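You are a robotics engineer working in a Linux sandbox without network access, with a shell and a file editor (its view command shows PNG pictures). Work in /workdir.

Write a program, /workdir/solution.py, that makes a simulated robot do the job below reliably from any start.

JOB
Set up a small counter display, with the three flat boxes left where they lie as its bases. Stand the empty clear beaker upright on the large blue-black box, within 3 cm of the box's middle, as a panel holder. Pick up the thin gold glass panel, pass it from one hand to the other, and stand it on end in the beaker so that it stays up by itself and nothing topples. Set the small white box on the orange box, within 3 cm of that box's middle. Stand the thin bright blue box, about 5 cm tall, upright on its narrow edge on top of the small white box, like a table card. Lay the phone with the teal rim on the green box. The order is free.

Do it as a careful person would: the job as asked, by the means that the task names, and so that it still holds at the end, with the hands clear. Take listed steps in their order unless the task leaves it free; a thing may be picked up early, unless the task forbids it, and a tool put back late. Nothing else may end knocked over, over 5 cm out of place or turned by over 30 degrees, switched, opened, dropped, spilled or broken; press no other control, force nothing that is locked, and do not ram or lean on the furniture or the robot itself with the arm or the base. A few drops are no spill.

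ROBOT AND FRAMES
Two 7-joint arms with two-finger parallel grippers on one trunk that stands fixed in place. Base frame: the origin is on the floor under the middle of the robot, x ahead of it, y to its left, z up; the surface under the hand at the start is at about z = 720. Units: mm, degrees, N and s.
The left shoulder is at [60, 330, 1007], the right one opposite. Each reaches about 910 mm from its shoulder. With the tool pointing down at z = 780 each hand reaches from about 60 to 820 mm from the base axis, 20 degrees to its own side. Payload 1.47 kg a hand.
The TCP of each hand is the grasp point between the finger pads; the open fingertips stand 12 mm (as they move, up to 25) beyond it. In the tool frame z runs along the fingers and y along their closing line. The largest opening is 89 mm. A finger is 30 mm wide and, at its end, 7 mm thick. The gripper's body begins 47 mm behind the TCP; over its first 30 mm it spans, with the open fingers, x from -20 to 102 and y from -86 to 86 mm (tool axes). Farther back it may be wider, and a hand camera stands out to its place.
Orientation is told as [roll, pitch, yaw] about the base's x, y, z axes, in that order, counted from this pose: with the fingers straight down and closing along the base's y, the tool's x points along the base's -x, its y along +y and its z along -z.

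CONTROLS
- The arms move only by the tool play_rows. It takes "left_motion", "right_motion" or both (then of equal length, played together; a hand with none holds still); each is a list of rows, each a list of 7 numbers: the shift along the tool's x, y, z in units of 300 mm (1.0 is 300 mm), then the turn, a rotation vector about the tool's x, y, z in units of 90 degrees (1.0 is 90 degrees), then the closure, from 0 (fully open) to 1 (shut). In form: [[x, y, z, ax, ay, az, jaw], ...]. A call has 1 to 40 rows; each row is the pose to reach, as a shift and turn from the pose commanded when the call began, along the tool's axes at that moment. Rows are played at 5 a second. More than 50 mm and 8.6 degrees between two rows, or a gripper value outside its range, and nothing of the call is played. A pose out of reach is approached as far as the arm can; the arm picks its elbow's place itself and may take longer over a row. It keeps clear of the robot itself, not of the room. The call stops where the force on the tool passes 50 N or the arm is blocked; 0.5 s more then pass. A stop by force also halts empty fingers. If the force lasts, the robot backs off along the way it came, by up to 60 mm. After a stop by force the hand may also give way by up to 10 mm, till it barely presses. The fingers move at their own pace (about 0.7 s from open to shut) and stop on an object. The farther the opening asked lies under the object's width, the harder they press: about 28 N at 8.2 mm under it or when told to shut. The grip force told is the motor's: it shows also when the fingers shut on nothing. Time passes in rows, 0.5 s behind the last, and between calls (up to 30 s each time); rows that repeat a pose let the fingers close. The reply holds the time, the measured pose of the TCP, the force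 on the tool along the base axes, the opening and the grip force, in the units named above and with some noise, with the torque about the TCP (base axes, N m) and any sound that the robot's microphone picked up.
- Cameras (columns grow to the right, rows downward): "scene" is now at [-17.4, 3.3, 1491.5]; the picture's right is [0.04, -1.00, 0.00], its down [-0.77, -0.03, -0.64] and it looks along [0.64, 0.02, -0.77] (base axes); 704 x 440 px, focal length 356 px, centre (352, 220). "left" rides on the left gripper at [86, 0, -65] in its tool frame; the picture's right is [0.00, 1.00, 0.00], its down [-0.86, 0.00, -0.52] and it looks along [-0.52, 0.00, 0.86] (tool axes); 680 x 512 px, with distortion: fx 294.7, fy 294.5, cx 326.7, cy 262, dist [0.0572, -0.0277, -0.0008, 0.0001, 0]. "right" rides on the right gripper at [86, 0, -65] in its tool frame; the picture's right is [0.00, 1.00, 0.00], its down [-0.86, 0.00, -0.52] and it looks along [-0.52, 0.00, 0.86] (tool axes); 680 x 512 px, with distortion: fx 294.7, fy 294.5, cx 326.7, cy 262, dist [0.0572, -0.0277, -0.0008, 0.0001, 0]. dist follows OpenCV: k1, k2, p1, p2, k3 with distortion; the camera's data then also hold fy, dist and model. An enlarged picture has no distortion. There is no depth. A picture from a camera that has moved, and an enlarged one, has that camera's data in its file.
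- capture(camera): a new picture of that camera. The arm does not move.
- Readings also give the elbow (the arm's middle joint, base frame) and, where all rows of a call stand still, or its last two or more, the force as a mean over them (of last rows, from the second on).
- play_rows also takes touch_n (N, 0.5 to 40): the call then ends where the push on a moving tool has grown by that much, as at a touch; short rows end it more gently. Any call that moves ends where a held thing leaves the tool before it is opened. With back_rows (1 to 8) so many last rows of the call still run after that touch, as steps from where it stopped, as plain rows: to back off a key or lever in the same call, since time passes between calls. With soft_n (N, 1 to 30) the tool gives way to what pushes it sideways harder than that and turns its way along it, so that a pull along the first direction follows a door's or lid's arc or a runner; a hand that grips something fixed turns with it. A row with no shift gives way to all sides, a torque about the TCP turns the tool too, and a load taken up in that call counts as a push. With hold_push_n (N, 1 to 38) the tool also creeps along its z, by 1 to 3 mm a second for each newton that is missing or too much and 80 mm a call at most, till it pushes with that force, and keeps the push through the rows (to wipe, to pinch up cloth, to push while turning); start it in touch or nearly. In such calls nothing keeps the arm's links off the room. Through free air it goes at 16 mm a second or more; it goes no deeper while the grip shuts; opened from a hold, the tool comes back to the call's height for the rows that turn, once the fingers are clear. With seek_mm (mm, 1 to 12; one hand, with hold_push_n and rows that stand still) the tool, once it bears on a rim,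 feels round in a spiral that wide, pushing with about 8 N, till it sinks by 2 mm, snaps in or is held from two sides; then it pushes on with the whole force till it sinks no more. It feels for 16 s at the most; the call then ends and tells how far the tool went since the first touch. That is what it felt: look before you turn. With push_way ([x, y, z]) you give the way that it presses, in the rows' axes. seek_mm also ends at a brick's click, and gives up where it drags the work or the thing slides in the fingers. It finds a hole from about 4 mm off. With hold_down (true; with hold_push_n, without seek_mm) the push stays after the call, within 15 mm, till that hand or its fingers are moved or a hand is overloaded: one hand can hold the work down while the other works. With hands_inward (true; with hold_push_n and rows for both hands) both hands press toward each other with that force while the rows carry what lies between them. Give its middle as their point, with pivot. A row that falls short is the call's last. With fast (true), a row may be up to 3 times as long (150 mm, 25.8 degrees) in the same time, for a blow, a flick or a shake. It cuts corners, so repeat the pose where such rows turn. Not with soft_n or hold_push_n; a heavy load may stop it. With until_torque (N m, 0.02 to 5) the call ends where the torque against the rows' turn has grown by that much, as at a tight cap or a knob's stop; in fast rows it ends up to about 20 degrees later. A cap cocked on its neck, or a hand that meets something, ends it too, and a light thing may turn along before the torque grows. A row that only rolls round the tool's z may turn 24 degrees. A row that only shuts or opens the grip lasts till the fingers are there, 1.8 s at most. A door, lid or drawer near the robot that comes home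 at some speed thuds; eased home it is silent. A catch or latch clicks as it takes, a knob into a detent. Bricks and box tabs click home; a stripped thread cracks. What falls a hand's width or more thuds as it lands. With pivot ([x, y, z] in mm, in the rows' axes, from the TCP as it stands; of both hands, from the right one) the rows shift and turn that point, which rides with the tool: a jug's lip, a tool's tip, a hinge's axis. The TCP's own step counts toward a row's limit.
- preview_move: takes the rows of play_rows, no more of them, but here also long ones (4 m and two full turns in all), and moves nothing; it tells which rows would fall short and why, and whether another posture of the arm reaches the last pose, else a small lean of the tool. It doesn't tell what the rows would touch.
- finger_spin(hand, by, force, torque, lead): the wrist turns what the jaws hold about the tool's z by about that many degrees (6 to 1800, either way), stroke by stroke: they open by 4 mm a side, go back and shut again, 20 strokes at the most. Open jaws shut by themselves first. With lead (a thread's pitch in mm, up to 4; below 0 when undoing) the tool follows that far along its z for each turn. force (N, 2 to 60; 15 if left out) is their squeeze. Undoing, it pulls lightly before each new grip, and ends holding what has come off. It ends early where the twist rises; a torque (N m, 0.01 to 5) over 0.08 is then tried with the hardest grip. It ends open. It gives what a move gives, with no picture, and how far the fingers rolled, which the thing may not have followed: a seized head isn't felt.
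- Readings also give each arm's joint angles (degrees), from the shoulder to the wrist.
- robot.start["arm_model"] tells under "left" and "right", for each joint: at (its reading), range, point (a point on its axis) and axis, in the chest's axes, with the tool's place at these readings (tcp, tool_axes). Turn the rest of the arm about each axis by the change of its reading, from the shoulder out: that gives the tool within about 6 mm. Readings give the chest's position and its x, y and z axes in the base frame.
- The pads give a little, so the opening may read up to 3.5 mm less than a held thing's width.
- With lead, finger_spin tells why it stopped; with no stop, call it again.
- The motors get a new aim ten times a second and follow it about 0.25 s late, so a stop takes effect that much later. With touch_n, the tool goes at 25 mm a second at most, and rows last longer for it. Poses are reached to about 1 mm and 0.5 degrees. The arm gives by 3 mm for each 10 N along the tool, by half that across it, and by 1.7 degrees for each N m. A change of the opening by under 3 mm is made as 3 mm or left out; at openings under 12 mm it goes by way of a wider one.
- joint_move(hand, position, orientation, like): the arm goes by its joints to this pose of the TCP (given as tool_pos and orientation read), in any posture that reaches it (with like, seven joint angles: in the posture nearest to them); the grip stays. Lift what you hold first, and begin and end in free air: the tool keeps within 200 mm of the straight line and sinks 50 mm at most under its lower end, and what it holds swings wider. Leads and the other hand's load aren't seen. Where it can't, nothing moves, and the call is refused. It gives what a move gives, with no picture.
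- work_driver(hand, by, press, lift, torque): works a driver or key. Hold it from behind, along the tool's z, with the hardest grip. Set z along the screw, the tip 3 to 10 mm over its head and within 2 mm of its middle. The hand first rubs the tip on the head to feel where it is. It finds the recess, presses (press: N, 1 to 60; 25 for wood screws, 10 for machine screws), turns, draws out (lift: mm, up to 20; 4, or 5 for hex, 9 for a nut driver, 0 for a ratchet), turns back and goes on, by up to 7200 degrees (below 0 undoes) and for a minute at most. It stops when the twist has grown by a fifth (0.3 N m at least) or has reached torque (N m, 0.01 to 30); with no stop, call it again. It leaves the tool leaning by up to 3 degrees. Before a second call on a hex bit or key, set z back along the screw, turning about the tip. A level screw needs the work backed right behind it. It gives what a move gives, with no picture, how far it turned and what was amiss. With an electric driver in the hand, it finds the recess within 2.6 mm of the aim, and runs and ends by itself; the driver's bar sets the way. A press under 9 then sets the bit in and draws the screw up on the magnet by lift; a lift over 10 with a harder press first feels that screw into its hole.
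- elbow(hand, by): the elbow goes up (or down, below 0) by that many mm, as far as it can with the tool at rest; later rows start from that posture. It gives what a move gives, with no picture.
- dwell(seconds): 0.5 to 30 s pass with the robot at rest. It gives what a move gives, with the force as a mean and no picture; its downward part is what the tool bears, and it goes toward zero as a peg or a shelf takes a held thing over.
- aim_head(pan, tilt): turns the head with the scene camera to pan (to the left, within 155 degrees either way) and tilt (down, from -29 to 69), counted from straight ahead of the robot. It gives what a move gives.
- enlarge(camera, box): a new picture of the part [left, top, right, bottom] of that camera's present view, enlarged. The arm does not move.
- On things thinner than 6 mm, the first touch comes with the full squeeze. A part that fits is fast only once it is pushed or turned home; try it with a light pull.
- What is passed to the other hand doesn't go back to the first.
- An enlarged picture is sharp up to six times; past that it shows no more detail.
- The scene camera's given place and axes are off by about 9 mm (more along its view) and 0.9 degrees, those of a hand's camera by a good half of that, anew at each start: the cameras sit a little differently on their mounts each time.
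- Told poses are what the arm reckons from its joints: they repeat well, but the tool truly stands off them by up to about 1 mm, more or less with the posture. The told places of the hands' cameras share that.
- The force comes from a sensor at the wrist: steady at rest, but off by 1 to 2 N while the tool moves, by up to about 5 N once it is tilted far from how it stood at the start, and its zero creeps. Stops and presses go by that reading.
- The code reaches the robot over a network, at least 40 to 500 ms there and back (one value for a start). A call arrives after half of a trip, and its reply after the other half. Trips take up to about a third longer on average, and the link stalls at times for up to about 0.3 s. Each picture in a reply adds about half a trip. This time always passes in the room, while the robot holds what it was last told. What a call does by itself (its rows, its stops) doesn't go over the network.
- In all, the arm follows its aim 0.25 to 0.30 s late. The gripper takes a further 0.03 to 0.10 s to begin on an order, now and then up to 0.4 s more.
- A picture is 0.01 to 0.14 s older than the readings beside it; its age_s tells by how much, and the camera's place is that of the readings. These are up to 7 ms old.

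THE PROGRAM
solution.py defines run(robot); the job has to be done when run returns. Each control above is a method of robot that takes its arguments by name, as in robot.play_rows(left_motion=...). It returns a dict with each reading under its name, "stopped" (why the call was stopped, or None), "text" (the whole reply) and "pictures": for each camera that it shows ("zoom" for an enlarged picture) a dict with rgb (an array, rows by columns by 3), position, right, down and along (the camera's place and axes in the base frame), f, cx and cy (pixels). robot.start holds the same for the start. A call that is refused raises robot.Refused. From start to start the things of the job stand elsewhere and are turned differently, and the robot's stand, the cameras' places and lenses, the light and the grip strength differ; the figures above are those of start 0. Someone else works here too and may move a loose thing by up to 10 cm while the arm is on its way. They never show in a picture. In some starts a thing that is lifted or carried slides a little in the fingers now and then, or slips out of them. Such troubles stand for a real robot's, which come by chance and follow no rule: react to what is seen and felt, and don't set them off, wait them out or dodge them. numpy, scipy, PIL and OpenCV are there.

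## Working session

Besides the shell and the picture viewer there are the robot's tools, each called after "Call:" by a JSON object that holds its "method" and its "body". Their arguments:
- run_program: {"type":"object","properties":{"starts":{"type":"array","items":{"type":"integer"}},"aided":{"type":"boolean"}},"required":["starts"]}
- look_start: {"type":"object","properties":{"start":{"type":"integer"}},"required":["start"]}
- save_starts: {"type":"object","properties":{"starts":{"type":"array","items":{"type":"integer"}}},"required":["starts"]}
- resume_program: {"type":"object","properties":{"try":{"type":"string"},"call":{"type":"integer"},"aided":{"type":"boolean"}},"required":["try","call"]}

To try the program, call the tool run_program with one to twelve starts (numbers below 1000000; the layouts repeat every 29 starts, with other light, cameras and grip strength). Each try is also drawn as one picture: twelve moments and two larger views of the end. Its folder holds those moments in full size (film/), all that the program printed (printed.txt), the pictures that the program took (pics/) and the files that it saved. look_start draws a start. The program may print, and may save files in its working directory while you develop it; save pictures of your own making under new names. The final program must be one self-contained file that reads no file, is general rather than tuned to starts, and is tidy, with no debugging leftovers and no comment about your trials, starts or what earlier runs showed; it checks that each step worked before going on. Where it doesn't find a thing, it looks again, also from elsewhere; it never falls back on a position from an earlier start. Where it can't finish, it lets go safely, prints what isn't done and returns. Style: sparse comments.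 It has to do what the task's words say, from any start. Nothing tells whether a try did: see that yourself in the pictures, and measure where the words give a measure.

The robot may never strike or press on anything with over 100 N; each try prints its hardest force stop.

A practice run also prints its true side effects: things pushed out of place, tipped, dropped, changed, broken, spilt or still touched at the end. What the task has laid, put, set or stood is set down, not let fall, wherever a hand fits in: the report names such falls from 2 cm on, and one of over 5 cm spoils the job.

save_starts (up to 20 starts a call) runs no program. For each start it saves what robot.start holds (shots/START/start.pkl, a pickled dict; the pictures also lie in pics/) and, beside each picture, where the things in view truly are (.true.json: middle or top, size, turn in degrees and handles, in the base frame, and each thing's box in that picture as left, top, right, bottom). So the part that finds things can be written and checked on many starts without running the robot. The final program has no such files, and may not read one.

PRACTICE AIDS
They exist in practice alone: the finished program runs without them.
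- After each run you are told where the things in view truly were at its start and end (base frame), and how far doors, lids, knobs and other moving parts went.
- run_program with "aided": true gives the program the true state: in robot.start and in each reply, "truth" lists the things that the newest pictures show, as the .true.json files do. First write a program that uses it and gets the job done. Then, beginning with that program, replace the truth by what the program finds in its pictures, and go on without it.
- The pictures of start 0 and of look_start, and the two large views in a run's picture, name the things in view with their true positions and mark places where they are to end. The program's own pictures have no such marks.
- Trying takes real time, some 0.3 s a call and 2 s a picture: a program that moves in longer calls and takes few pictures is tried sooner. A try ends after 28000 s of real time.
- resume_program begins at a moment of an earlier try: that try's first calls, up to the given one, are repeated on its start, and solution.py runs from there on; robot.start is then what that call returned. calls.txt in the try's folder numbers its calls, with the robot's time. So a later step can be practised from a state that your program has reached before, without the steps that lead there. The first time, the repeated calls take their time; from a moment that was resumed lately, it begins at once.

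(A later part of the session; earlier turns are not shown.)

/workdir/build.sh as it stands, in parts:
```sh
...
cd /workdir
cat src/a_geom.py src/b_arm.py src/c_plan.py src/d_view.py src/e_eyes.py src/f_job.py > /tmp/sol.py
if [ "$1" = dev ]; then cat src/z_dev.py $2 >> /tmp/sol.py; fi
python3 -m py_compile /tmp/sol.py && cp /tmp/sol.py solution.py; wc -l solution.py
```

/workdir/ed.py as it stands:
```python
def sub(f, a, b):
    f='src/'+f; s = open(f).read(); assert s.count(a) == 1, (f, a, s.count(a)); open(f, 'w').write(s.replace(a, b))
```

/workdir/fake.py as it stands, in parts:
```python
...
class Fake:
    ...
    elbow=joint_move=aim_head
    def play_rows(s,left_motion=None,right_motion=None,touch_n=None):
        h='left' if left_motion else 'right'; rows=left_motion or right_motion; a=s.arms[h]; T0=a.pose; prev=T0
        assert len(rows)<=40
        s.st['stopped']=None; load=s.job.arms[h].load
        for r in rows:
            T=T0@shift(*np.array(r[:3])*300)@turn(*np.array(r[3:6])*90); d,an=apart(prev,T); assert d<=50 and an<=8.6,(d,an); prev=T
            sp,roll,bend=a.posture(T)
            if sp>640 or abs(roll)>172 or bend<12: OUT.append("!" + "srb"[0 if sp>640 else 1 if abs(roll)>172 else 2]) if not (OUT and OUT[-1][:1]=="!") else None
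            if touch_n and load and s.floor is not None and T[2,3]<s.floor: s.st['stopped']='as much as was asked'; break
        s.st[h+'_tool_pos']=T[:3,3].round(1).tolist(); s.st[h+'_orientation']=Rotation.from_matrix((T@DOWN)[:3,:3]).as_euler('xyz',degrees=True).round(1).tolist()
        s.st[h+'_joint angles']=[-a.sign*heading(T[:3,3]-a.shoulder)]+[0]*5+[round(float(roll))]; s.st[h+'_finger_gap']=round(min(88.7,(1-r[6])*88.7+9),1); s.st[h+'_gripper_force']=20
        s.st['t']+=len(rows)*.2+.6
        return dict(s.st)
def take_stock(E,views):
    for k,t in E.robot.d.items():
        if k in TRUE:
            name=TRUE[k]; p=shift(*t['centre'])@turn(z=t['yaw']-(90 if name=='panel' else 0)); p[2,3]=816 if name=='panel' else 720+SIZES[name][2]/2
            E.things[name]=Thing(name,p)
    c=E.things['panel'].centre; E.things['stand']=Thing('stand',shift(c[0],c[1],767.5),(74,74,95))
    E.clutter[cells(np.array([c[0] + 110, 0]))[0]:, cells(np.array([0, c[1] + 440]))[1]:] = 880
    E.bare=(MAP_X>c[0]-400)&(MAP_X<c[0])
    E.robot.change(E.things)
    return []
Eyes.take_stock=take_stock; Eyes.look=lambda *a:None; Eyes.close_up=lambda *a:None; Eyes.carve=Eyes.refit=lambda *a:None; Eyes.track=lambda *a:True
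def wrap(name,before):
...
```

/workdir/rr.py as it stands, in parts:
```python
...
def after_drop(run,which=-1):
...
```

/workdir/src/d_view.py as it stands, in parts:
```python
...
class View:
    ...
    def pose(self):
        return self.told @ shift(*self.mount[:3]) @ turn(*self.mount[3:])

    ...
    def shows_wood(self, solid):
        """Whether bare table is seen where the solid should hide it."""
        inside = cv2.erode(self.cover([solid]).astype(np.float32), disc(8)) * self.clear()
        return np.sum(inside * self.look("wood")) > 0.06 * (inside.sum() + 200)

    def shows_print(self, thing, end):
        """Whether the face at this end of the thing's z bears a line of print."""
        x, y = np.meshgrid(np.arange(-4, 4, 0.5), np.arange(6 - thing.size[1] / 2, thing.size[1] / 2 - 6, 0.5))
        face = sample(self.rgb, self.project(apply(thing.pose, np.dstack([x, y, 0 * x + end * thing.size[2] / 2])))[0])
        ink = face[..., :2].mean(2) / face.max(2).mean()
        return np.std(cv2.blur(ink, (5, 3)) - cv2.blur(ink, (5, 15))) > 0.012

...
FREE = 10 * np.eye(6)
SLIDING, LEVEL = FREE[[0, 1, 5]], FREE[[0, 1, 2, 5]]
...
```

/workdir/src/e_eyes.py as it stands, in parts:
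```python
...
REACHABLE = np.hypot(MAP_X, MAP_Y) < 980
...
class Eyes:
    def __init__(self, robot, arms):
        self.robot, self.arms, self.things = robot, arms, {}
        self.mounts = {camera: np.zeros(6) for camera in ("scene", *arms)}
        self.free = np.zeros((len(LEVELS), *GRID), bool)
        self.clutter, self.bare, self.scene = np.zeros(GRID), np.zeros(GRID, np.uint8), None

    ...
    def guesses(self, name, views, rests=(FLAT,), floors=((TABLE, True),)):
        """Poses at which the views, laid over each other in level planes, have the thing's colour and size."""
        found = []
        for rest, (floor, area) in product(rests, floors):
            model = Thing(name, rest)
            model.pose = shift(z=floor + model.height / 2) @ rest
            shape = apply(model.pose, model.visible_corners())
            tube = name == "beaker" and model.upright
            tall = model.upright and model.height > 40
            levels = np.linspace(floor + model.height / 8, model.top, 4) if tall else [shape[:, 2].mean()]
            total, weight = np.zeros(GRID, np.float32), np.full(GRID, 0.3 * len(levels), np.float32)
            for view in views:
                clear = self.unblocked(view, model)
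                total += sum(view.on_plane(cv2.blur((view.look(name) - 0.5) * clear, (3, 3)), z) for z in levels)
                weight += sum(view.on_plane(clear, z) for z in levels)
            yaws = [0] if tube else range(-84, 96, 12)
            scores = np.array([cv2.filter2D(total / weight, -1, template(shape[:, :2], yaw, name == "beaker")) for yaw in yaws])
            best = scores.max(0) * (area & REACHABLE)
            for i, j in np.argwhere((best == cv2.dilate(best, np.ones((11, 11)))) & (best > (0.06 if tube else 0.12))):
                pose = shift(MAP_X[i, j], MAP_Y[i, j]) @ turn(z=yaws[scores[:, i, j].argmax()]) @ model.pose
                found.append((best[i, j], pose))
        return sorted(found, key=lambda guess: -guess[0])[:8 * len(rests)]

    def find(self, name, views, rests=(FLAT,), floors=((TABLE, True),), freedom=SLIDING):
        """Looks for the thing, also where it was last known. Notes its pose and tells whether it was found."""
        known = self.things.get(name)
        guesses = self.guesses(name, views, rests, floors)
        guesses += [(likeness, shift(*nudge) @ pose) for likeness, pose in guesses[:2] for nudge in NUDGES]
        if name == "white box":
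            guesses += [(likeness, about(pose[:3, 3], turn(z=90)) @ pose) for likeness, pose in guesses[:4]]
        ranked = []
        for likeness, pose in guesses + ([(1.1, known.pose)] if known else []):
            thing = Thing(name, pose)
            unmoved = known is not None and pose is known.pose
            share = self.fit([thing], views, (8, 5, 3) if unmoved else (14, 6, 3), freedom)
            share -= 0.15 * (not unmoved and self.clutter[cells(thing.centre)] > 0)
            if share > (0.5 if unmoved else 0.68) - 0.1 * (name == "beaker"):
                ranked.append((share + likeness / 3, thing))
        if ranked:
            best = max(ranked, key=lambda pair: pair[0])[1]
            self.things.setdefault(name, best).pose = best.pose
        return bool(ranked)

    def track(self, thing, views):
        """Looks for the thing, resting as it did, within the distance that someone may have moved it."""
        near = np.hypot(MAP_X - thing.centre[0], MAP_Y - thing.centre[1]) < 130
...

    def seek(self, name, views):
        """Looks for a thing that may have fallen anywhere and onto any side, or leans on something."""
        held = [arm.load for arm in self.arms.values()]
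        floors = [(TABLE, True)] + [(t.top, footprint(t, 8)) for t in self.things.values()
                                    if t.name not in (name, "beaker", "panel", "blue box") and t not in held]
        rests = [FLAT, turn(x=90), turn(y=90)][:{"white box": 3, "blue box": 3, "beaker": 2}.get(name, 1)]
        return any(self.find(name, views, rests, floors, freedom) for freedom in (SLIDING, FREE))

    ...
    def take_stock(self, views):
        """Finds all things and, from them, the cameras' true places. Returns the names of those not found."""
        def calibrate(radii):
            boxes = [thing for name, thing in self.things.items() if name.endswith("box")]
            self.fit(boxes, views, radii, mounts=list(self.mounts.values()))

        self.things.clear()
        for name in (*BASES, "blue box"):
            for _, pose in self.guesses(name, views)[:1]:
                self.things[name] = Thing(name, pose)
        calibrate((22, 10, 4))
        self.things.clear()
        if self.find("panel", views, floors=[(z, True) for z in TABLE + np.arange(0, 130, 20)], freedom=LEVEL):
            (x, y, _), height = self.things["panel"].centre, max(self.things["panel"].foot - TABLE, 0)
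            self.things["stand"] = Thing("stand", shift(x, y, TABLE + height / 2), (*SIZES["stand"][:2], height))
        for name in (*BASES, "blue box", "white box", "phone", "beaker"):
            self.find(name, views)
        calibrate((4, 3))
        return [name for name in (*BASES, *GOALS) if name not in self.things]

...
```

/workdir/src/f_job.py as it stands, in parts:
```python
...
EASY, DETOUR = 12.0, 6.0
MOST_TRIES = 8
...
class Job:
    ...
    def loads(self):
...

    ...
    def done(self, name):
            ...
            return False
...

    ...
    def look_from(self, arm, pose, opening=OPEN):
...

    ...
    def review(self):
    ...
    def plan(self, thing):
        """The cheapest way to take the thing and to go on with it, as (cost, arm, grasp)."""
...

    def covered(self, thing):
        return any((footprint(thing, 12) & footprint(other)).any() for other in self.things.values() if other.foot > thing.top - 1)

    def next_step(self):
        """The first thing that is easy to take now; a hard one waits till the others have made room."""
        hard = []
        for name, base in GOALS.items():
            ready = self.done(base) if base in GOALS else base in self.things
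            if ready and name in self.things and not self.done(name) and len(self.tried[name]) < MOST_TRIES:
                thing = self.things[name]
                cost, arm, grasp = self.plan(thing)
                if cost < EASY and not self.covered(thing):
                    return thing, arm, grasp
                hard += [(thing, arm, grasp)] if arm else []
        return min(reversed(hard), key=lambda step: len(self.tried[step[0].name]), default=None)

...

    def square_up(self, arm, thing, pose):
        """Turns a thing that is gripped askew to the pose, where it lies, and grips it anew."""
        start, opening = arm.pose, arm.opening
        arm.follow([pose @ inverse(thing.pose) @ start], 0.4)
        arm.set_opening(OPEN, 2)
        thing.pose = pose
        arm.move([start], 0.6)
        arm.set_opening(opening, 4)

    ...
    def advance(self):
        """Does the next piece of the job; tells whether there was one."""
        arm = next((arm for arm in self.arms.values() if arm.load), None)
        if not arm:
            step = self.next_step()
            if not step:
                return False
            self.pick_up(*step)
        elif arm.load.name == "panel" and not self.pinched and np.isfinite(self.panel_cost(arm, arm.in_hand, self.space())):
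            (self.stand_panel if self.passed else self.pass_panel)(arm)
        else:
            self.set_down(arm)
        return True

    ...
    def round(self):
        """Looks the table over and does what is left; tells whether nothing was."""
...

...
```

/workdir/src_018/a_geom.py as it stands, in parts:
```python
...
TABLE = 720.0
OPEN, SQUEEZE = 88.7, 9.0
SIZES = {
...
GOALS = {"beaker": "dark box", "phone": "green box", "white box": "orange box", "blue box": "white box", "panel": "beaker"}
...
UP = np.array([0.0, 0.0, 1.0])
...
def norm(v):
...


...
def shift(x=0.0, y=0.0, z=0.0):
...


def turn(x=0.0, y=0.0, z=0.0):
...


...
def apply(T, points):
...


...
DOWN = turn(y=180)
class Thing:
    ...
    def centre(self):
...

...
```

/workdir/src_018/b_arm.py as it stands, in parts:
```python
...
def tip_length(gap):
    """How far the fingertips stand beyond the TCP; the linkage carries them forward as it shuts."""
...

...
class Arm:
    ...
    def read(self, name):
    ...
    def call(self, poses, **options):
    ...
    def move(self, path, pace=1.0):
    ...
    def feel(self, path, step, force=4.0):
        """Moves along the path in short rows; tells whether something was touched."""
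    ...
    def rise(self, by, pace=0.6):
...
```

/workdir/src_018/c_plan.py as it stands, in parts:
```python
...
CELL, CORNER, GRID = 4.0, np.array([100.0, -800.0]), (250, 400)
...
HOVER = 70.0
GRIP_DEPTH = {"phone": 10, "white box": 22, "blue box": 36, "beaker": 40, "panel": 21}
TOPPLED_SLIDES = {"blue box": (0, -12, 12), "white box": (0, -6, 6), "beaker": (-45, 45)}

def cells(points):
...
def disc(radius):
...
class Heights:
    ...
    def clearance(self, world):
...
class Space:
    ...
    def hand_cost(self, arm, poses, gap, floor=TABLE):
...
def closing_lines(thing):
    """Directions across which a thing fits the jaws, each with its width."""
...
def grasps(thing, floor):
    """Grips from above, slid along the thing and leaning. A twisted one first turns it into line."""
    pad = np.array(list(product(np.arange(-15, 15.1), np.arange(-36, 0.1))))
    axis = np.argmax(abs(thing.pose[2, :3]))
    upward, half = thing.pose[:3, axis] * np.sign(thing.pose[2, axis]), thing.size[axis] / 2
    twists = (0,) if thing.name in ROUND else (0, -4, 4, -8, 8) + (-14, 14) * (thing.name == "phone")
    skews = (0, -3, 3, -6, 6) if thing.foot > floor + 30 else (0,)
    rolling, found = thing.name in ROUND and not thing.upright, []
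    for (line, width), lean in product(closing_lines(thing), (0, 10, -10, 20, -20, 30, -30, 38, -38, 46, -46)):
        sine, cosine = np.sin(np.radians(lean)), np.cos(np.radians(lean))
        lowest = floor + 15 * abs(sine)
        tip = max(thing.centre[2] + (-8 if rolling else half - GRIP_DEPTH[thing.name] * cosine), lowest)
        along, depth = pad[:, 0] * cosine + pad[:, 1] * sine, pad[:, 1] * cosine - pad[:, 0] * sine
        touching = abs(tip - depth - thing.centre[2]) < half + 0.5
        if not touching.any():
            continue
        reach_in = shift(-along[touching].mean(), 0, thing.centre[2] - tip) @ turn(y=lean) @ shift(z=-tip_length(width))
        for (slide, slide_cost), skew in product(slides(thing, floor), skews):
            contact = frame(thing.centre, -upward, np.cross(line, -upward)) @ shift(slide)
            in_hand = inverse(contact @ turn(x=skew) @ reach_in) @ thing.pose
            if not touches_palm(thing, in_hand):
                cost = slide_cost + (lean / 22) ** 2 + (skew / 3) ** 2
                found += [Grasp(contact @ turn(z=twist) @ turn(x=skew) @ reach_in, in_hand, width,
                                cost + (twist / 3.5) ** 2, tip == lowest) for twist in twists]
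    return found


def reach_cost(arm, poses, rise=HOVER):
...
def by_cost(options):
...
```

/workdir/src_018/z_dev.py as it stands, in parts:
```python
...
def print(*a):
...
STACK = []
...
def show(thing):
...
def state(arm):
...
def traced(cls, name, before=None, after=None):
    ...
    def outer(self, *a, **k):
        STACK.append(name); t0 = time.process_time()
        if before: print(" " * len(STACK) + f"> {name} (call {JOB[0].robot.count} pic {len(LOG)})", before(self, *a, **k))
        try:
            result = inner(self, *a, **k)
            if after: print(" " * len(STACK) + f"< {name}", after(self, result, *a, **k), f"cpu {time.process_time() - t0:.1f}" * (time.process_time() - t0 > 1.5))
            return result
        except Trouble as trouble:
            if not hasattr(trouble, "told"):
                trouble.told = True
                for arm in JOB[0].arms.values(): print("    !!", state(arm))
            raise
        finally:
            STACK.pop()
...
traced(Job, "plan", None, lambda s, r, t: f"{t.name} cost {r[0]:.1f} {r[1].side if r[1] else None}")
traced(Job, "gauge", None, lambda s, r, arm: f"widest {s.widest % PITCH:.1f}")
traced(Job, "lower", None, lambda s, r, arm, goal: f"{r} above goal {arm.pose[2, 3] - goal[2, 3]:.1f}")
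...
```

```bash
cd /workdir; export OMP_NUM_THREADS=1 OPENBLAS_NUM_THREADS=1; python3 - <<'EOF'
from ed import sub
sub('e_eyes.py','np.zeros(GRID, np.uint8), None','np.ones(GRID, np.uint8), None')
sub('e_eyes.py','best = scores.max(0) * (area & REACHABLE)','best = scores.max(0) * (area & REACHABLE) * (1 + cv2.dilate(self.bare, disc(4))) / 2')
sub('e_eyes.py','floors=((TABLE, True),), freedom=SLIDING):','floors=((TABLE, True),), freedoms=(SLIDING,)):')
sub('e_eyes.py','''        for likeness, pose in guesses + ([(1.1, known.pose)] if known else []):''','''        for (likeness, pose), freedom in product(guesses + ([(1.1, known.pose)] if known else []), freedoms):''')
sub('e_eyes.py','''            share -= 0.15 * (not unmoved and self.clutter[cells(thing.centre)] > 0)
''','''            share -= 0.15 * (not unmoved and self.clutter[cells(thing.centre)] > 0) + 0.06 * (freedom is FREE)
''')
sub('e_eyes.py','return any(self.find(name, views, rests, floors, freedom) for freedom in (SLIDING, FREE))','return self.find(name, views, rests, floors, (SLIDING, FREE))')
sub('e_eyes.py','freedom=LEVEL)','freedoms=(LEVEL,))')
EOF
cat > t_seek.py <<'EOF'
from rr import *
import re
def tilt(t): return round(float(np.degrees(np.arccos(abs(t.pose[2,2])))))
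for r in sorted(glob.glob('runs/01[5-8]_*'))[int(sys.argv[1])::2]:
    txt=open(r+'/dbg.txt').read()
    if '< seek' not in txt: continue
    run=r[5:]; n=len(after_drop(run)[3]); done=set()
    for w in range(min(n,4)):
        J,views,T,g=after_drop(run,w)
        if len(views)<6: continue
        for name in GOALS:
            t=J.things.get(name)
            if t in J.loads() or (name,tuple(T[name]['centre'])) in done: continue
            if norm(t.centre-T[name]['centre'])>12:
                done.add((name,tuple(T[name]['centre']))); t0=time.time(); ok=J.eyes.seek(name,views)
                print(run,w,name,ok,'err',(t.centre-T[name]['centre']).round(),'tilt',tilt(t),T[name]['tilt'],T[name]['centre'],f'{time.time()-t0:.0f}s',flush=True)
EOF
(timeout 570 python3 t_seek.py 0 > o1.txt 2>&1 & timeout 570 python3 t_seek.py 1 > o2.txt 2>&1; wait); sort o1.txt o2.txt | cut -c1-150
```

```text
            ^^^^^^^^
            ^^^^^^^^
    if norm(t.centre-T[name]['centre'])>12:
    if norm(t.centre-T[name]['centre'])>12:
  File "/workdir/t_seek.py", line 14, in <module>
  File "/workdir/t_seek.py", line 14, in <module>
AttributeError: 'NoneType' object has no attribute 'centre'
AttributeError: 'NoneType' object has no attribute 'centre'
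Traceback (most recent call last):
Traceback (most recent call last):
```

```bash
cd /workdir; export OMP_NUM_THREADS=1 OPENBLAS_NUM_THREADS=1; python3 - <<'EOF'
from ed import sub
s=open('t_seek.py').read()
s=s.replace("t=J.things.get(name)\n","t=J.things.get(name) or Thing(name,np.eye(4))\n").replace("ok=J.eyes.seek(name,views)\n","ok=J.eyes.seek(name,views); t=J.things.get(name,t)\n")
open('t_seek.py','w').write(s)
EOF
(timeout 570 python3 t_seek.py 0 > o1.txt 2>&1 & timeout 570 python3 t_seek.py 1 > o2.txt 2>&1; wait); sort o1.txt o2.txt | cut -c1-150
```

```text
015_start10 0 beaker True err [-0.  0. -0.] tilt 0 0 [540.0, -250.0, 778.0] 4s
015_start19 0 phone True err [-0. -0.  0.] tilt 0 0 [630.0, -235.0, 724.0] 2s
015_start24 0 phone True err [1. 1. 0.] tilt 0 0 [718.0, 73.0, 724.0] 2s
015_start5 0 phone True err [-1. -1.  0.] tilt 0 0 [488.0, -318.0, 746.0] 2s
016_start140 0 blue box True err [ 0. -0.  0.] tilt 0 0 [530.0, 318.0, 745.0] 4s
016_start142 0 phone True err [ 0. -0.  0.] tilt 0 0 [643.0, 60.0, 724.0] 2s
016_start142 1 blue box True err [0. 1. 0.] tilt 0 0 [664.0, 329.0, 745.0] 5s
017_start0 0 panel True err [1. 1. 0.] tilt 0 0 [588.0, -160.0, 721.0] 2s
017_start11 0 beaker True err [-0.  1. -0.] tilt 0 0 [542.0, 0.0, 778.0] 5s
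017_start12 0 beaker True err [ 0. -2.  1.] tilt 90 89 [488.0, -217.0, 759.0] 4s
017_start12 1 beaker True err [ -1.   3. -44.] tilt 2 179 [524.0, 14.0, 852.0] 4s
017_start12 1 phone True err [-132. -539.   22.] tilt 0 0 [577.0, 174.0, 724.0] 2s
017_start13 0 phone True err [-2. -2.  0.] tilt 0 0 [473.0, -178.0, 746.0] 2s
017_start13 1 phone True err [-2. -2.  0.] tilt 0 0 [472.0, -180.0, 746.0] 2s
017_start15 0 panel True err [-0. -0.  0.] tilt 0 0 [649.0, -85.0, 721.0] 2s
017_start2 0 panel True err [-0. -1.  2.] tilt 2 180 [586.0, -104.0, 721.0] 3s
017_start2 1 panel True err [ 1. -1.  0.] tilt 0 0 [611.0, -38.0, 721.0] 3s
017_start3 0 phone True err [-1.  0.  0.] tilt 0 0 [618.0, 108.0, 724.0] 2s
017_start3 1 phone True err [ 1.  1. -2.] tilt 2 0 [615.0, 107.0, 724.0] 2s
017_start3 2 panel True err [-2. -0.  0.] tilt 0 180 [527.0, -108.0, 721.0] 2s
017_start3 3 panel False err [ -96.  -80. -741.] tilt 0 180 [96.0, 80.0, 741.0] 2s
017_start8 0 blue box True err [-0.  0.  0.] tilt 0 0 [580.0, 269.0, 745.0] 5s
018_start0 0 panel True err [0. 1. 0.] tilt 0 0 [554.0, -114.0, 721.0] 2s
018_start11 0 phone True err [ 1. -0. -2.] tilt 24 22 [487.0, -231.0, 737.0] 2s
018_start12 0 beaker True err [ 0. -0. -0.] tilt 0 0 [638.0, -121.0, 778.0] 4s
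018_start13 0 phone True err [-1.  0.  0.] tilt 0 0 [736.0, 208.0, 724.0] 2s
018_start13 1 phone True err [-2. -2. -1.] tilt 10 11 [437.0, -129.0, 738.0] 2s
018_start15 0 panel True err [-1. -0.  0.] tilt 0 0 [650.0, -94.0, 721.0] 2s
018_start17 0 beaker True err [-0.  0. -0.] tilt 0 0 [688.0, -135.0, 778.0] 4s
018_start19 0 phone True err [0. 0. 0.] tilt 15 14 [689.0, -419.0, 742.0] 2s
018_start2 0 panel False err [-446.   48. -721.] tilt 0 0 [446.0, -48.0, 721.0] 2s
018_start5 0 blue box True err [-1. -1.  1.] tilt 43 43 [534.0, -102.0, 743.0] 5s
018_start6 0 panel False err [-115.  174.   96.] tilt 0 0 [896.0, -173.0, 721.0] 2s
018_start8 0 blue box True err [ 0. -1.  0.] tilt 90 90 [526.0, -57.0, 727.0] 4s
018_start9 0 white box True err [-0. -1.  0.] tilt 0 0 [525.0, -88.0, 733.0] 5s
```

```bash
cd /workdir; export OMP_NUM_THREADS=1 OPENBLAS_NUM_THREADS=1; python3 - <<'EOF'
from ed import sub
sub('c_plan.py','''    for (line, width), lean in product(closing_lines(thing), (0, 10, -10, 20, -20, 30, -30, 38, -38, 46, -46)):
''','''    depths = [(GRIP_DEPTH[thing.name], 0)] + [(11, 6)] * (thing.name == "blue box")
    for (line, width), (grip_depth, depth_cost), lean in product(closing_lines(thing), depths, LEANS):
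''')
sub('c_plan.py','half - GRIP_DEPTH[thing.name] * cosine','half - grip_depth * cosine')
sub('c_plan.py','cost = slide_cost + (lean','cost = slide_cost + depth_cost + (lean')
sub('c_plan.py','''TOPPLED_SLIDES = {''','''LEANS = (0, 10, -10, 20, -20, 30, -30, 38, -38, 46, -46)
TOPPLED_SLIDES = {''')
sub('a_geom.py','OPEN, SQUEEZE = 88.7, 9.0','OPEN, SHUT, SQUEEZE = 88.7, 4.0, 9.0')
sub('f_job.py','''    def covered(self, thing):''','''    def way_out(self, thing):
        """The cheapest way to slide a thing into the open, as (cost, arm, the tool's pose on its top, shift)."""
        space, skin = self.space(TABLE, thing.name), apply(thing.pose, thing.skin)
        spot = shift(*thing.centre[:2], thing.top + tip_length(SHUT))
        tools, best = np.array([spot @ turn(z=yaw) @ DOWN for yaw in range(0, 360, 30)]), (np.inf, None, None, None)
        for arm, yaw, distance in product(self.arms.values(), range(0, 360, 20), (45, 70, 95, 120)):
            way = distance * turn(z=yaw)[:3, 0]
            clearances = space.known.clearance(skin + np.linspace(0, 1, 12)[:, None, None] * way)
            laid = (skin + way) * [1, 1, 0] + TABLE * UP
            if clearances.min() > min(clearances[0], 6) - 2 and self.eyes.bare[cells(laid)].all():
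                costs = sum(reach_cost(arm, poses) + space.hand_cost(arm, poses, SHUT) for poses in (tools, shift(*way) @ tools))
                best = by_cost([best, (costs.min() + 3 * space.cost(laid) + distance / 30, arm, tools[costs.argmin()], way)])
        return best

    def covered(self, thing):''')
sub('f_job.py','''        for name, base in GOALS.items():
            ready = self.done(base) if base in GOALS else base in self.things
            if ready and name in self.things and not self.done(name) and len(self.tried[name]) < MOST_TRIES:
                thing = self.things[name]
                cost, arm, grasp = self.plan(thing)
                if cost < EASY and not self.covered(thing):
                    return thing, arm, grasp
                hard += [(thing, arm, grasp)] if arm else []
''','''        for thing in self.due():
            cost, arm, grasp = self.plan(thing)
            if cost < EASY and not self.covered(thing):
                return thing, arm, grasp
            hard += [(thing, arm, grasp)] if arm else []
''')
sub('f_job.py','''    def next_step(self):''','''    def due(self):
        """The things that are not yet in place and whose base is ready for them."""
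        for name, base in GOALS.items():
            ready = self.done(base) if base in GOALS else base in self.things
            if ready and name in self.things and not self.done(name) and len(self.tried[name]) < MOST_TRIES:
                yield self.things[name]

    def next_step(self):''')
sub('f_job.py','''    def square_up(self, arm, thing, pose):''','''    def make_room(self):
        """Drags a low thing that no grip can reach into the open, under the fingertips. Tells whether there was one."""
        for thing in self.due():
            _, arm, tool, way = self.way_out(thing)
            if arm and thing.foot < TABLE + 5 and thing.height < 48:
                self.tried[thing.name].append(thing.centre[:2])
                self.look_from(arm, shift(z=HOVER) @ tool, SHUT)
                arm.move([shift(z=12) @ tool])
                if arm.feel([shift(z=-thing.height / 2 - 4) @ tool], 3, 3):
                    arm.call([shift(*t * way) @ arm.pose for t in np.linspace(0, 1, 40)], hold_push_n=5)
                arm.rise(HOVER)
                self.review()
                return True
        return False

    def square_up(self, arm, thing, pose):''')
sub('f_job.py','''            if not step:
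                return False
''','''            if not step:
                return self.make_room()
''')
EOF
cat > t_lean.py <<'EOF'
from rr import *
def tilt(t): return round(float(np.degrees(np.arccos(abs(t.pose[2,2])))))
for run,name,w in (('018_start13','phone',1),('018_start11','phone',0),('018_start5','blue box',0),('018_start9','white box',0),('018_start19','phone',0),('017_start13','phone',0),('018_start8','blue box',0)):
    J,views,T,g=after_drop(run,w); J.eyes.seek(name,views); t=J.things[name]
    t0=time.time(); c,arm,gr=J.plan(t); t1=time.time(); w=J.way_out(t)
    print(run,name,t.centre.round(),tilt(t),'plan',round(c,1),arm and arm.side,gr and (gr.pose[:3,2].round(2),gr.width,gr.on_floor),f'{t1-t0:.1f}s','drag',round(w[0],1),w[1] and (w[1].side,w[3].round()),f'{time.time()-t1:.1f}s')
EOF
python3 t_lean.py | cut -c1-250; grep -E "phone" runs/017_start12/dbg.txt | cut -c1-130 | head -20
```

```text
018_start13 phone [ 435. -131.  737.] 10 plan 1.2 right (array([ 0.11, -0.33, -0.94]), np.float64(71.0), np.False_) 0.3s drag 3.2 ('left', array([48., 82.,  0.])) 0.1s
018_start11 phone [ 488. -231.  735.] 24 plan inf None None 0.2s drag 4.3 ('right', array([42., 15.,  0.])) 0.3s
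018_start5 blue box [ 533. -103.  744.] 43 plan 9.6 left (array([-0.05, -0.07, -1.  ]), np.float64(62.0), np.False_) 0.3s drag 3.7 ('left', array([-34., -29.,   0.])) 0.3s
018_start9 white box [525. -89. 733.] 0 plan inf None None 0.1s drag 1.8 ('left', array([-45.,   0.,   0.])) 0.3s
018_start19 phone [ 689. -419.  742.] 15 plan 11.0 right (array([ 0.07,  0.06, -1.  ]), np.float64(71.0), np.False_) 0.2s drag inf None 0.0s
017_start13 phone [ 471. -180.  746.] 0 plan 0.6 left (array([ 0.06, -0.16, -0.98]), np.float64(71.0), np.True_) 0.2s drag 8.4 ('left', array([73., 61.,  0.])) 0.4s
018_start8 blue box [526. -58. 728.] 90 plan 18.1 left (array([ 0.,  0., -1.]), np.float64(62.0), np.True_) 2.7s drag 1.5 ('left', array([45.,  0.,  0.])) 0.4s
      phone [576.8, 174.9, 724.0] yaw 88 tilt 0 ERR [-0.2, 0.9, 0.0]
[100]   < track True phone [576.5, 174.8, 724.0] yaw 89 tilt 0 ERR [-0.5, 0.8, 0.0] share [0.02, 0.01, 0.01, 1.0] 
[199]  < plan phone cost 1.9 right 
[199]  > pick_up (call 93 pic 28) phone right own 0.8 lean 20
[218]   < track True phone [577.3, 173.2, 724.0] yaw 88 tilt 0 ERR [0.3, -0.8, 0.0] share [0.01, 0.0, 0.02, 1.0] 
[229]  > set_down (call 105 pic 29) phone right
[238] Setback: the phone slipped out of the right hand
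[300]   < sweep ['phone'] 
[300]   < seek True phone [444.7, -365.3, 746.0] yaw 117 tilt 0 ERR [-132.3, -539.3, 22.0] 
[410]       truth phone ([445.0, -365.0, 746.0], -64.0, 0) [742.0, 750.0]
[435]   < track True phone [444.7, -365.8, 746.0] yaw 116 tilt 0 ERR [-0.3, -0.8, 0.0] share [0.91, 0.88, 0.87, 0.89] 
[470]   < track True phone [444.7, -365.8, 746.0] yaw 116 tilt 0 ERR [-0.3, -0.8, 0.0] share [0.92, 0.89, 0.89, 0.91] 
[507]   < track True phone [444.6, -365.8, 746.0] yaw 116 tilt 0 ERR [-0.4, -0.8, 0.0] share [0.93, 0.89, 0.88, 0.91] 
[545]   < track True phone [444.8, -365.9, 746.0] yaw 116 tilt 0 ERR [-0.2, -0.9, 0.0] share [0.9, 0.89, 0.89, 0.89] 
[582]   < track True phone [444.7, -365.9, 746.0] yaw 116 tilt 0 ERR [-0.3, -0.9, 0.0] share [0.91, 0.88, 0.91, 0.9] 
[621]   < track True phone [444.8, -365.9, 746.0] yaw 116 tilt 0 ERR [-0.2, -0.9, 0.0] share [0.89, 0.88, 0.88, 0.88] 
[661]   < track True phone [444.8, -365.8, 746.0] yaw 116 tilt 0 ERR [-0.2, -0.8, 0.0] share [0.91, 0.88, 0.89, 0.91] 
```

```bash
cd /workdir; export OMP_NUM_THREADS=1 OPENBLAS_NUM_THREADS=1; python3 - <<'EOF'
from ed import sub
sub('f_job.py','''                self.tried[thing.name].append(thing.centre[:2])
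                self.look_from(arm, shift(z=HOVER) @ tool, SHUT)
                arm.move([shift(z=12) @ tool])
                if arm.feel([shift(z=-thing.height / 2 - 4) @ tool], 3, 3):
                    arm.call([shift(*t * way) @ arm.pose for t in np.linspace(0, 1, 40)], hold_push_n=5)
                arm.rise(HOVER)
''','''                planned = thing.centre
                self.tried[thing.name].append(planned[:2])
                self.eyes.track(thing, [self.look_from(arm, shift(z=HOVER) @ tool, SHUT)])
                if norm(thing.centre - planned) < 10:
                    arm.move([shift(z=12) @ tool])
                    if arm.feel([shift(z=-thing.height / 2 - 4) @ tool], 3, 3):
                        arm.call([shift(*t * way) @ arm.pose for t in np.linspace(0, 1, 40)], hold_push_n=5)
                    arm.rise(HOVER)
''')
sub('c_plan.py','''        if not touching.any():
            continue''','''        if not touching.any() or thing.name == "panel" and tip == lowest and abs(lean) < 35:
            continue''')
EOF
cat mkinject.py; cat extra.py | cut -c1-600 | head -8; cat t_top2.py
```

```text
import pickle,sys
S=eval(sys.argv[1])
keys={tuple(round(v) for v in pickle.load(open(f'shots/{n}/start.pkl','rb'))['left_tool_pos']):s for n,s in S.items()}
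open('extra.py','w').write('SCEN='+repr(keys)+'''
def dev_run(job):
    here=np.array(job.readings["left_tool_pos"])
    scen=[s for k,s in SCEN.items() if norm(here-k)<3]
    print("scenario",scen)
    if scen:
        name,passed,mode,value,height=scen[0]; inner=Job.travel; state=[]
        def travel(self,arm,goal):
            if arm.load and arm.load.name==name and (name!="panel" or self.passed==passed) and not state:
                state.append(1)
                if mode=="route":
                    space=self.space(); legs=min((self.lowest_route(arm,goal,b,space) for b in BOWS),key=lambda l:self.hazard(arm,l[1],space))
                    path=np.vstack(legs)[1:]; k=max(int(len(path)*value),1)
                    arm.move(path[:k]); print("DROP",show(arm.load)); arm.opening=OPEN; arm.move(path[k:k+5] if len(path)>k else path[-1:])
                elif mode=="offset":
                    inner(self,arm,shift(*value,height)@goal); print("DROP",show(arm.load)); arm.set_opening(OPEN)
                elif mode=="axis":
                    P=goal@arm.in_hand; d=P[:3,:3]@np.array([*value,0.0])
                    if d[0]*d[0]>d[1]*d[1] and d[0]<0 or d[1]*d[1]>=d[0]*d[0] and d[1]<0: d=-d
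                    inner(self,arm,shift(*d+[0,0,height])@goal); print("DROP",show(arm.load)); arm.set_opening(OPEN)
                else:
                    sp=self.spots_on_table(arm.load); p=sp.poses[np.argmin(sp.costs)][:3,3]
                    Ts=[shift(p[0],p[1],TABLE+height)@turn(z=a)@turn(*s*value*arm.pose[:3,0])@shift(*-arm.load.centre)@arm.pose for a in range(-90,91,30) for s in (1,-1)]
                    Ts=np.array(Ts); T=Ts[np.argmin(arm.strain(Ts)+self.space().hand_cost(arm,Ts,OPEN)-arm.posture(Ts)[2]/50)]
                    inner(self,arm,T); print("DROP",show(arm.load)); arm.set_opening(OPEN)
                arm.opening=0.0; arm.readings[arm.side+"_gripper_force"]=0
                raise Trouble("injected drop")
            return inner(self,arm,goal)
        Job.travel=travel
    job.run()
''')
SCEN={(334, 206, 1137): ('panel', False, 'bare', 0, 110), (356, 163, 1154): ('panel', True, 'route', 0.3, 0), (388, 253, 1092): ('panel', False, 'route', 0.4, 0), (391, 248, 1121): ('blue box', 0, 'bare', 35, 70), (398, 237, 1092): ('blue box', 0, 'bare', 35, 70), (433, 164, 1061): ('white box', 0, 'bare', 62, 75), (412, 211, 1096): ('beaker', 0, 'bare', 35, 110), (386, 256, 1131): ('beaker', 0, 'bare', 45, 100), (366, 282, 1089): ('phone', 0, 'axis', (0, 78), 0), (410, 217, 1091): ('phone', 0, 'axis', (55, 0), 0), (344, 186, 1106): ('phone', 0, 'axis', (30, 70), 0), (392, 246, 1109): ('panel'
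def dev_run(job):
    here=np.array(job.readings["left_tool_pos"])
    scen=[s for k,s in SCEN.items() if norm(here-k)<3]
    print("scenario",scen)
    if scen:
        name,passed,mode,value,height=scen[0]; inner=Job.travel; state=[]
        def travel(self,arm,goal):
from t_top import *
import fake
# panel on the table: argv1 = none / right / left (hand that holds the right to touch it), passed flag
mode=sys.argv[1]
for n in map(int,sys.argv[2:]):
    ch=toppled('panel',np.eye(4),np.random.default_rng(n))
    def change(things):
        ch(things)
    _run=Job.run
    def run_(s):
        if mode=='before': s.panel_arms=[s.arms['right']]
        if mode=='after': s.panel_arms,s.passed=[s.arms['left']],True
        _run(s)
    Job.run=run_; dry(n,change); Job.run=_run
```

```bash
cd /workdir; export OMP_NUM_THREADS=1 OPENBLAS_NUM_THREADS=1; python3 - <<'EOF'
s=open('fake.py').read()
s=s.replace("Eyes.look=lambda *a:None","Eyes.look=lambda *a:Blank()").replace("def take_stock(E,views):","class Blank:\n    def shows_wood(s,*a): return False\n    def shows_print(s,t,end): return end>0\ndef take_stock(E,views):").replace("touch_n=None):","touch_n=None,hold_push_n=None):")
open('fake.py','w').write(s)
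s=open('src/z_dev.py').read()
s=s.replace('traced(Job, "gauge"','''traced(Job, "find_top", lambda s, t: show(t) + f" z {t.pose[:3, 2].round(2)}", lambda s, r, t: f"z {t.pose[:3, 2].round(2)}")
traced(Job, "way_out", None, lambda s, r, t: f"{t.name} {r[0]:.1f} {r[3]}")
traced(Arm, "rise", lambda s, *a: state(s) if "make_room" in STACK else "")
traced(Job, "make_room")
traced(Job, "gauge"''').replace("if before: print(","if before and before(self, *a, **k) != '' or name in ('survey', 'review', 'sweep'): print(")
open('src/z_dev.py','w').write(s)
EOF
(timeout 570 python3 fake.py $(seq 0 2 28) > o1.txt 2>&1 & timeout 570 python3 fake.py $(seq 1 2 28) > o2.txt 2>&1; wait); sort -n o1.txt o2.txt | cut -c1-190
python3 mkinject.py "{0:('panel',False,'bare',0,110),15:('panel',False,'route',0.4,0),2:('panel',True,'bare',0,130),8:('blue box',0,'bare',35,70),5:('blue box',0,'bare',35,70),9:('white box',0,'bare',62,75),11:('phone',0,'axis',(55,0),0),13:('phone',0,'axis',(0,78),0),19:('phone',0,'axis',(30,70),0),12:('beaker',0,'bare',55,100),22:('blue box',0,'route',0.5,0),23:('phone',0,'axis',(60,10),0)}"; ./build.sh dev extra.py
```

```text
0 | beake l 0.0 (0.0)  [phone 36] | white l 0.3 (0.2)  [phone 36] | blue  l 0.2 (0.2)  [phone 36] | panel r 5.6 (0.8)  [phone 14] | phone l 13.6 (3.8) -> [510, -175, 724] | phone r 1.2 (0.2)
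1 | beake l 0.0 (0.0)  [phone 14] | white l 0.2 (0.2)  [phone 14] | blue  l 0.2 (0.2)  [phone 14] | panel r 7.0 (2.3)  | phone r 9.6 (4.8)  t 226 cpu 8
2 | beake r 0.0 (0.0)  | phone l 2.7 (0.8)  | white l 0.2 (0.2)  | blue  l 0.2 (0.2)  [panel 14] | panel r 13.5 (5.8)  t 223 cpu 4
3 | beake l 0.0 (0.0)  | phone l 4.0 (2.6)  | white l 0.5 (0.2)  | blue  l 0.8 (0.0)  | panel r 2.8 (0.2)  t 228 cpu 7
4 | beake l 0.0 (0.0)  [phone 25] | white l 0.2 (0.2)  [phone 25] | blue  l 0.2 (0.2)  [phone 25] | panel r 5.6 (0.8)  [phone 14] | phone l 14.4 (0.9) -> [560, -150, 724] | phone r 0.2 (0.2)
5 | beake r 0.0 (0.0)  | phone r 1.4 (0.8)  | white l 1.0 (0.0)  | blue  l 0.2 (0.0)  [panel 14] | panel r 13.5 (5.8)  t 227 cpu 4
6 | beake l 0.0 (0.0)  | phone l 1.7 (0.9)  | white l 1.3 (0.8)  | blue  l 0.1 (0.0)  [panel 16] | panel r 15.8 (7.2)  t 222 cpu 5
7 | beake r 0.0 (0.0)  | white l 0.2 (0.2)  | blue  l 0.0 (0.0)  [panel 14] | panel r 13.5 (5.8)  | phone l 8.5 (5.1)  t 229 cpu 5
8 | beake r 0.0 (0.0)  [phone 13] | white l 0.9 (0.2)  [phone 13] | blue  l 0.2 (0.2)  [phone 13] [panel 14] | panel r 13.5 (5.8)  [phone 13] | phone l 13.3 (7.8)  t 223 cpu 6
9 | beake r 0.0 (0.0)  | phone r 10.2 (2.6)  | white l 2.5 (0.8)  | blue  l 0.0 (0.0)  | panel r 11.8 (4.7)  t 230 cpu 5
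10 | beake r 0.1 (0.0)  | white l 0.2 (0.2)  | blue  l 0.2 (0.0)  | panel r 11.5 (6.8)  | phone r 9.3 (0.9)  t 239 cpu 6
11 | beake l 0.0 (0.0)  | phone l 0.8 (0.2)  | white l 0.4 (0.2)  | blue  l 0.2 (0.2)  | panel l 7.0 (2.3)  t 210 cpu 7
12 | beake l 0.0 (0.0)  | phone r 2.3 (1.6)  | white l 0.2 (0.2)  | blue  l 0.8 (0.0)  | panel r 5.6 (0.8)  t 240 cpu 8
13 | beake l 0.0 (0.0)  | phone l 4.2 (3.1)  | white l 0.5 (0.2)  | blue  l 0.2 (0.2)  [panel 16] | panel r 15.8 (7.2)  t 213 cpu 4
14 | beake l 0.0 (0.0)  | white l 0.2 (0.2)  | blue  l 0.2 (0.2)  | panel r 5.6 (0.8)  | phone r 0.9 (0.9)  t 244 cpu 7
15 | beake r 0.0 (0.0)  | phone l 2.3 (1.6)  | white l 0.2 (0.2)  | blue  l 8.6 (6.1)  [panel 14] | panel r 13.5 (5.8)  t 236 cpu 5
16 | beake r 0.0 (0.0)  [phone 15] | white l 0.2 (0.2)  [phone 15] | blue  l 0.2 (0.2)  [phone 15] [panel 14] | panel r 13.5 (5.8)  | phone r 5.8 (5.1)  t 225 cpu 6
17 | beake r 0.0 (0.0)  | phone l 1.8 (0.8)  | white l 0.2 (0.2)  | blue  l 0.2 (0.2)  [panel 14] | panel r 13.5 (5.8)  t 218 cpu 5
18 | beake l 0.2 (0.2)  | phone l 6.6 (0.0) -> [560, -125, 724] | phone r 0.2 (0.2)  | white l 0.2 (0.2)  | blue  l 0.2 (0.2)  | panel r 4.4 (0.2)  t 266 cpu 7
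19 | beake r 0.0 (0.0)  | phone r 1.5 (0.0)  | white l 0.2 (0.2)  | blue  l 2.0 (0.8)  [panel 14] | panel r 13.5 (5.8)  t 237 cpu 5
20 | beake r 0.0 (0.0)  | phone l 4.4 (1.9)  | white l 7.0 (0.0)  | blue  l 0.2 (0.2)  [panel 14] | panel r 13.5 (5.8)  t 226 cpu 5
21 | beake l 0.0 (0.0)  | phone l 3.3 (0.9)  | white r 0.7 (0.2)  | blue  l 0.2 (0.2)  | panel r 3.1 (0.2)  t 233 cpu 6
22 | beake l 0.0 (0.0)  | phone l 10.2 (3.2)  | white l 0.9 (0.2)  | blue  l 0.2 (0.2)  | panel r 5.7 (0.8)  t 230 cpu 8
23 | beake l 0.0 (0.0)  | white l 0.3 (0.2)  | blue  l 0.2 (0.2)  | panel r 2.8 (0.2)  | phone r 2.8 (1.9)  t 232 cpu 10
24 | beake l 0.0 (0.0)  [phone 21] | white l 0.4 (0.2)  [phone 21] | blue  l 0.2 (0.2)  [phone 21] | panel r 5.6 (0.8)  [phone 21] | phone l 21.5 (19.0)  t 224 cpu 7
25 | beake l 0.0 (0.0)  | phone r 0.9 (0.2)  | white l 0.7 (0.2)  | blue  l 0.2 (0.2)  | panel r 5.6 (0.8)  t 231 cpu 6
26 | beake r 0.0 (0.0)  | phone r 6.2 (2.0)  | white l 0.2 (0.2)  | blue  l 0.2 (0.2)  [panel 14] | panel r 13.5 (5.8)  t 217 cpu 4
27 | beake r 0.0 (0.0)  | phone r 4.8 (3.1)  | white l 0.9 (0.2)  | blue  l 0.2 (0.2)  | panel r 11.8 (4.7)  t 227 cpu 6
28 | beake l 0.2 (0.2)  [phone 22] | white l 0.2 (0.2)  [phone 22] | blue  l 0.2 (0.0)  [phone 22] | panel r 4.4 (0.2)  [phone 26] | phone l 25.5 (19.7)  t 223 cpu 6
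1562 solution.py
```

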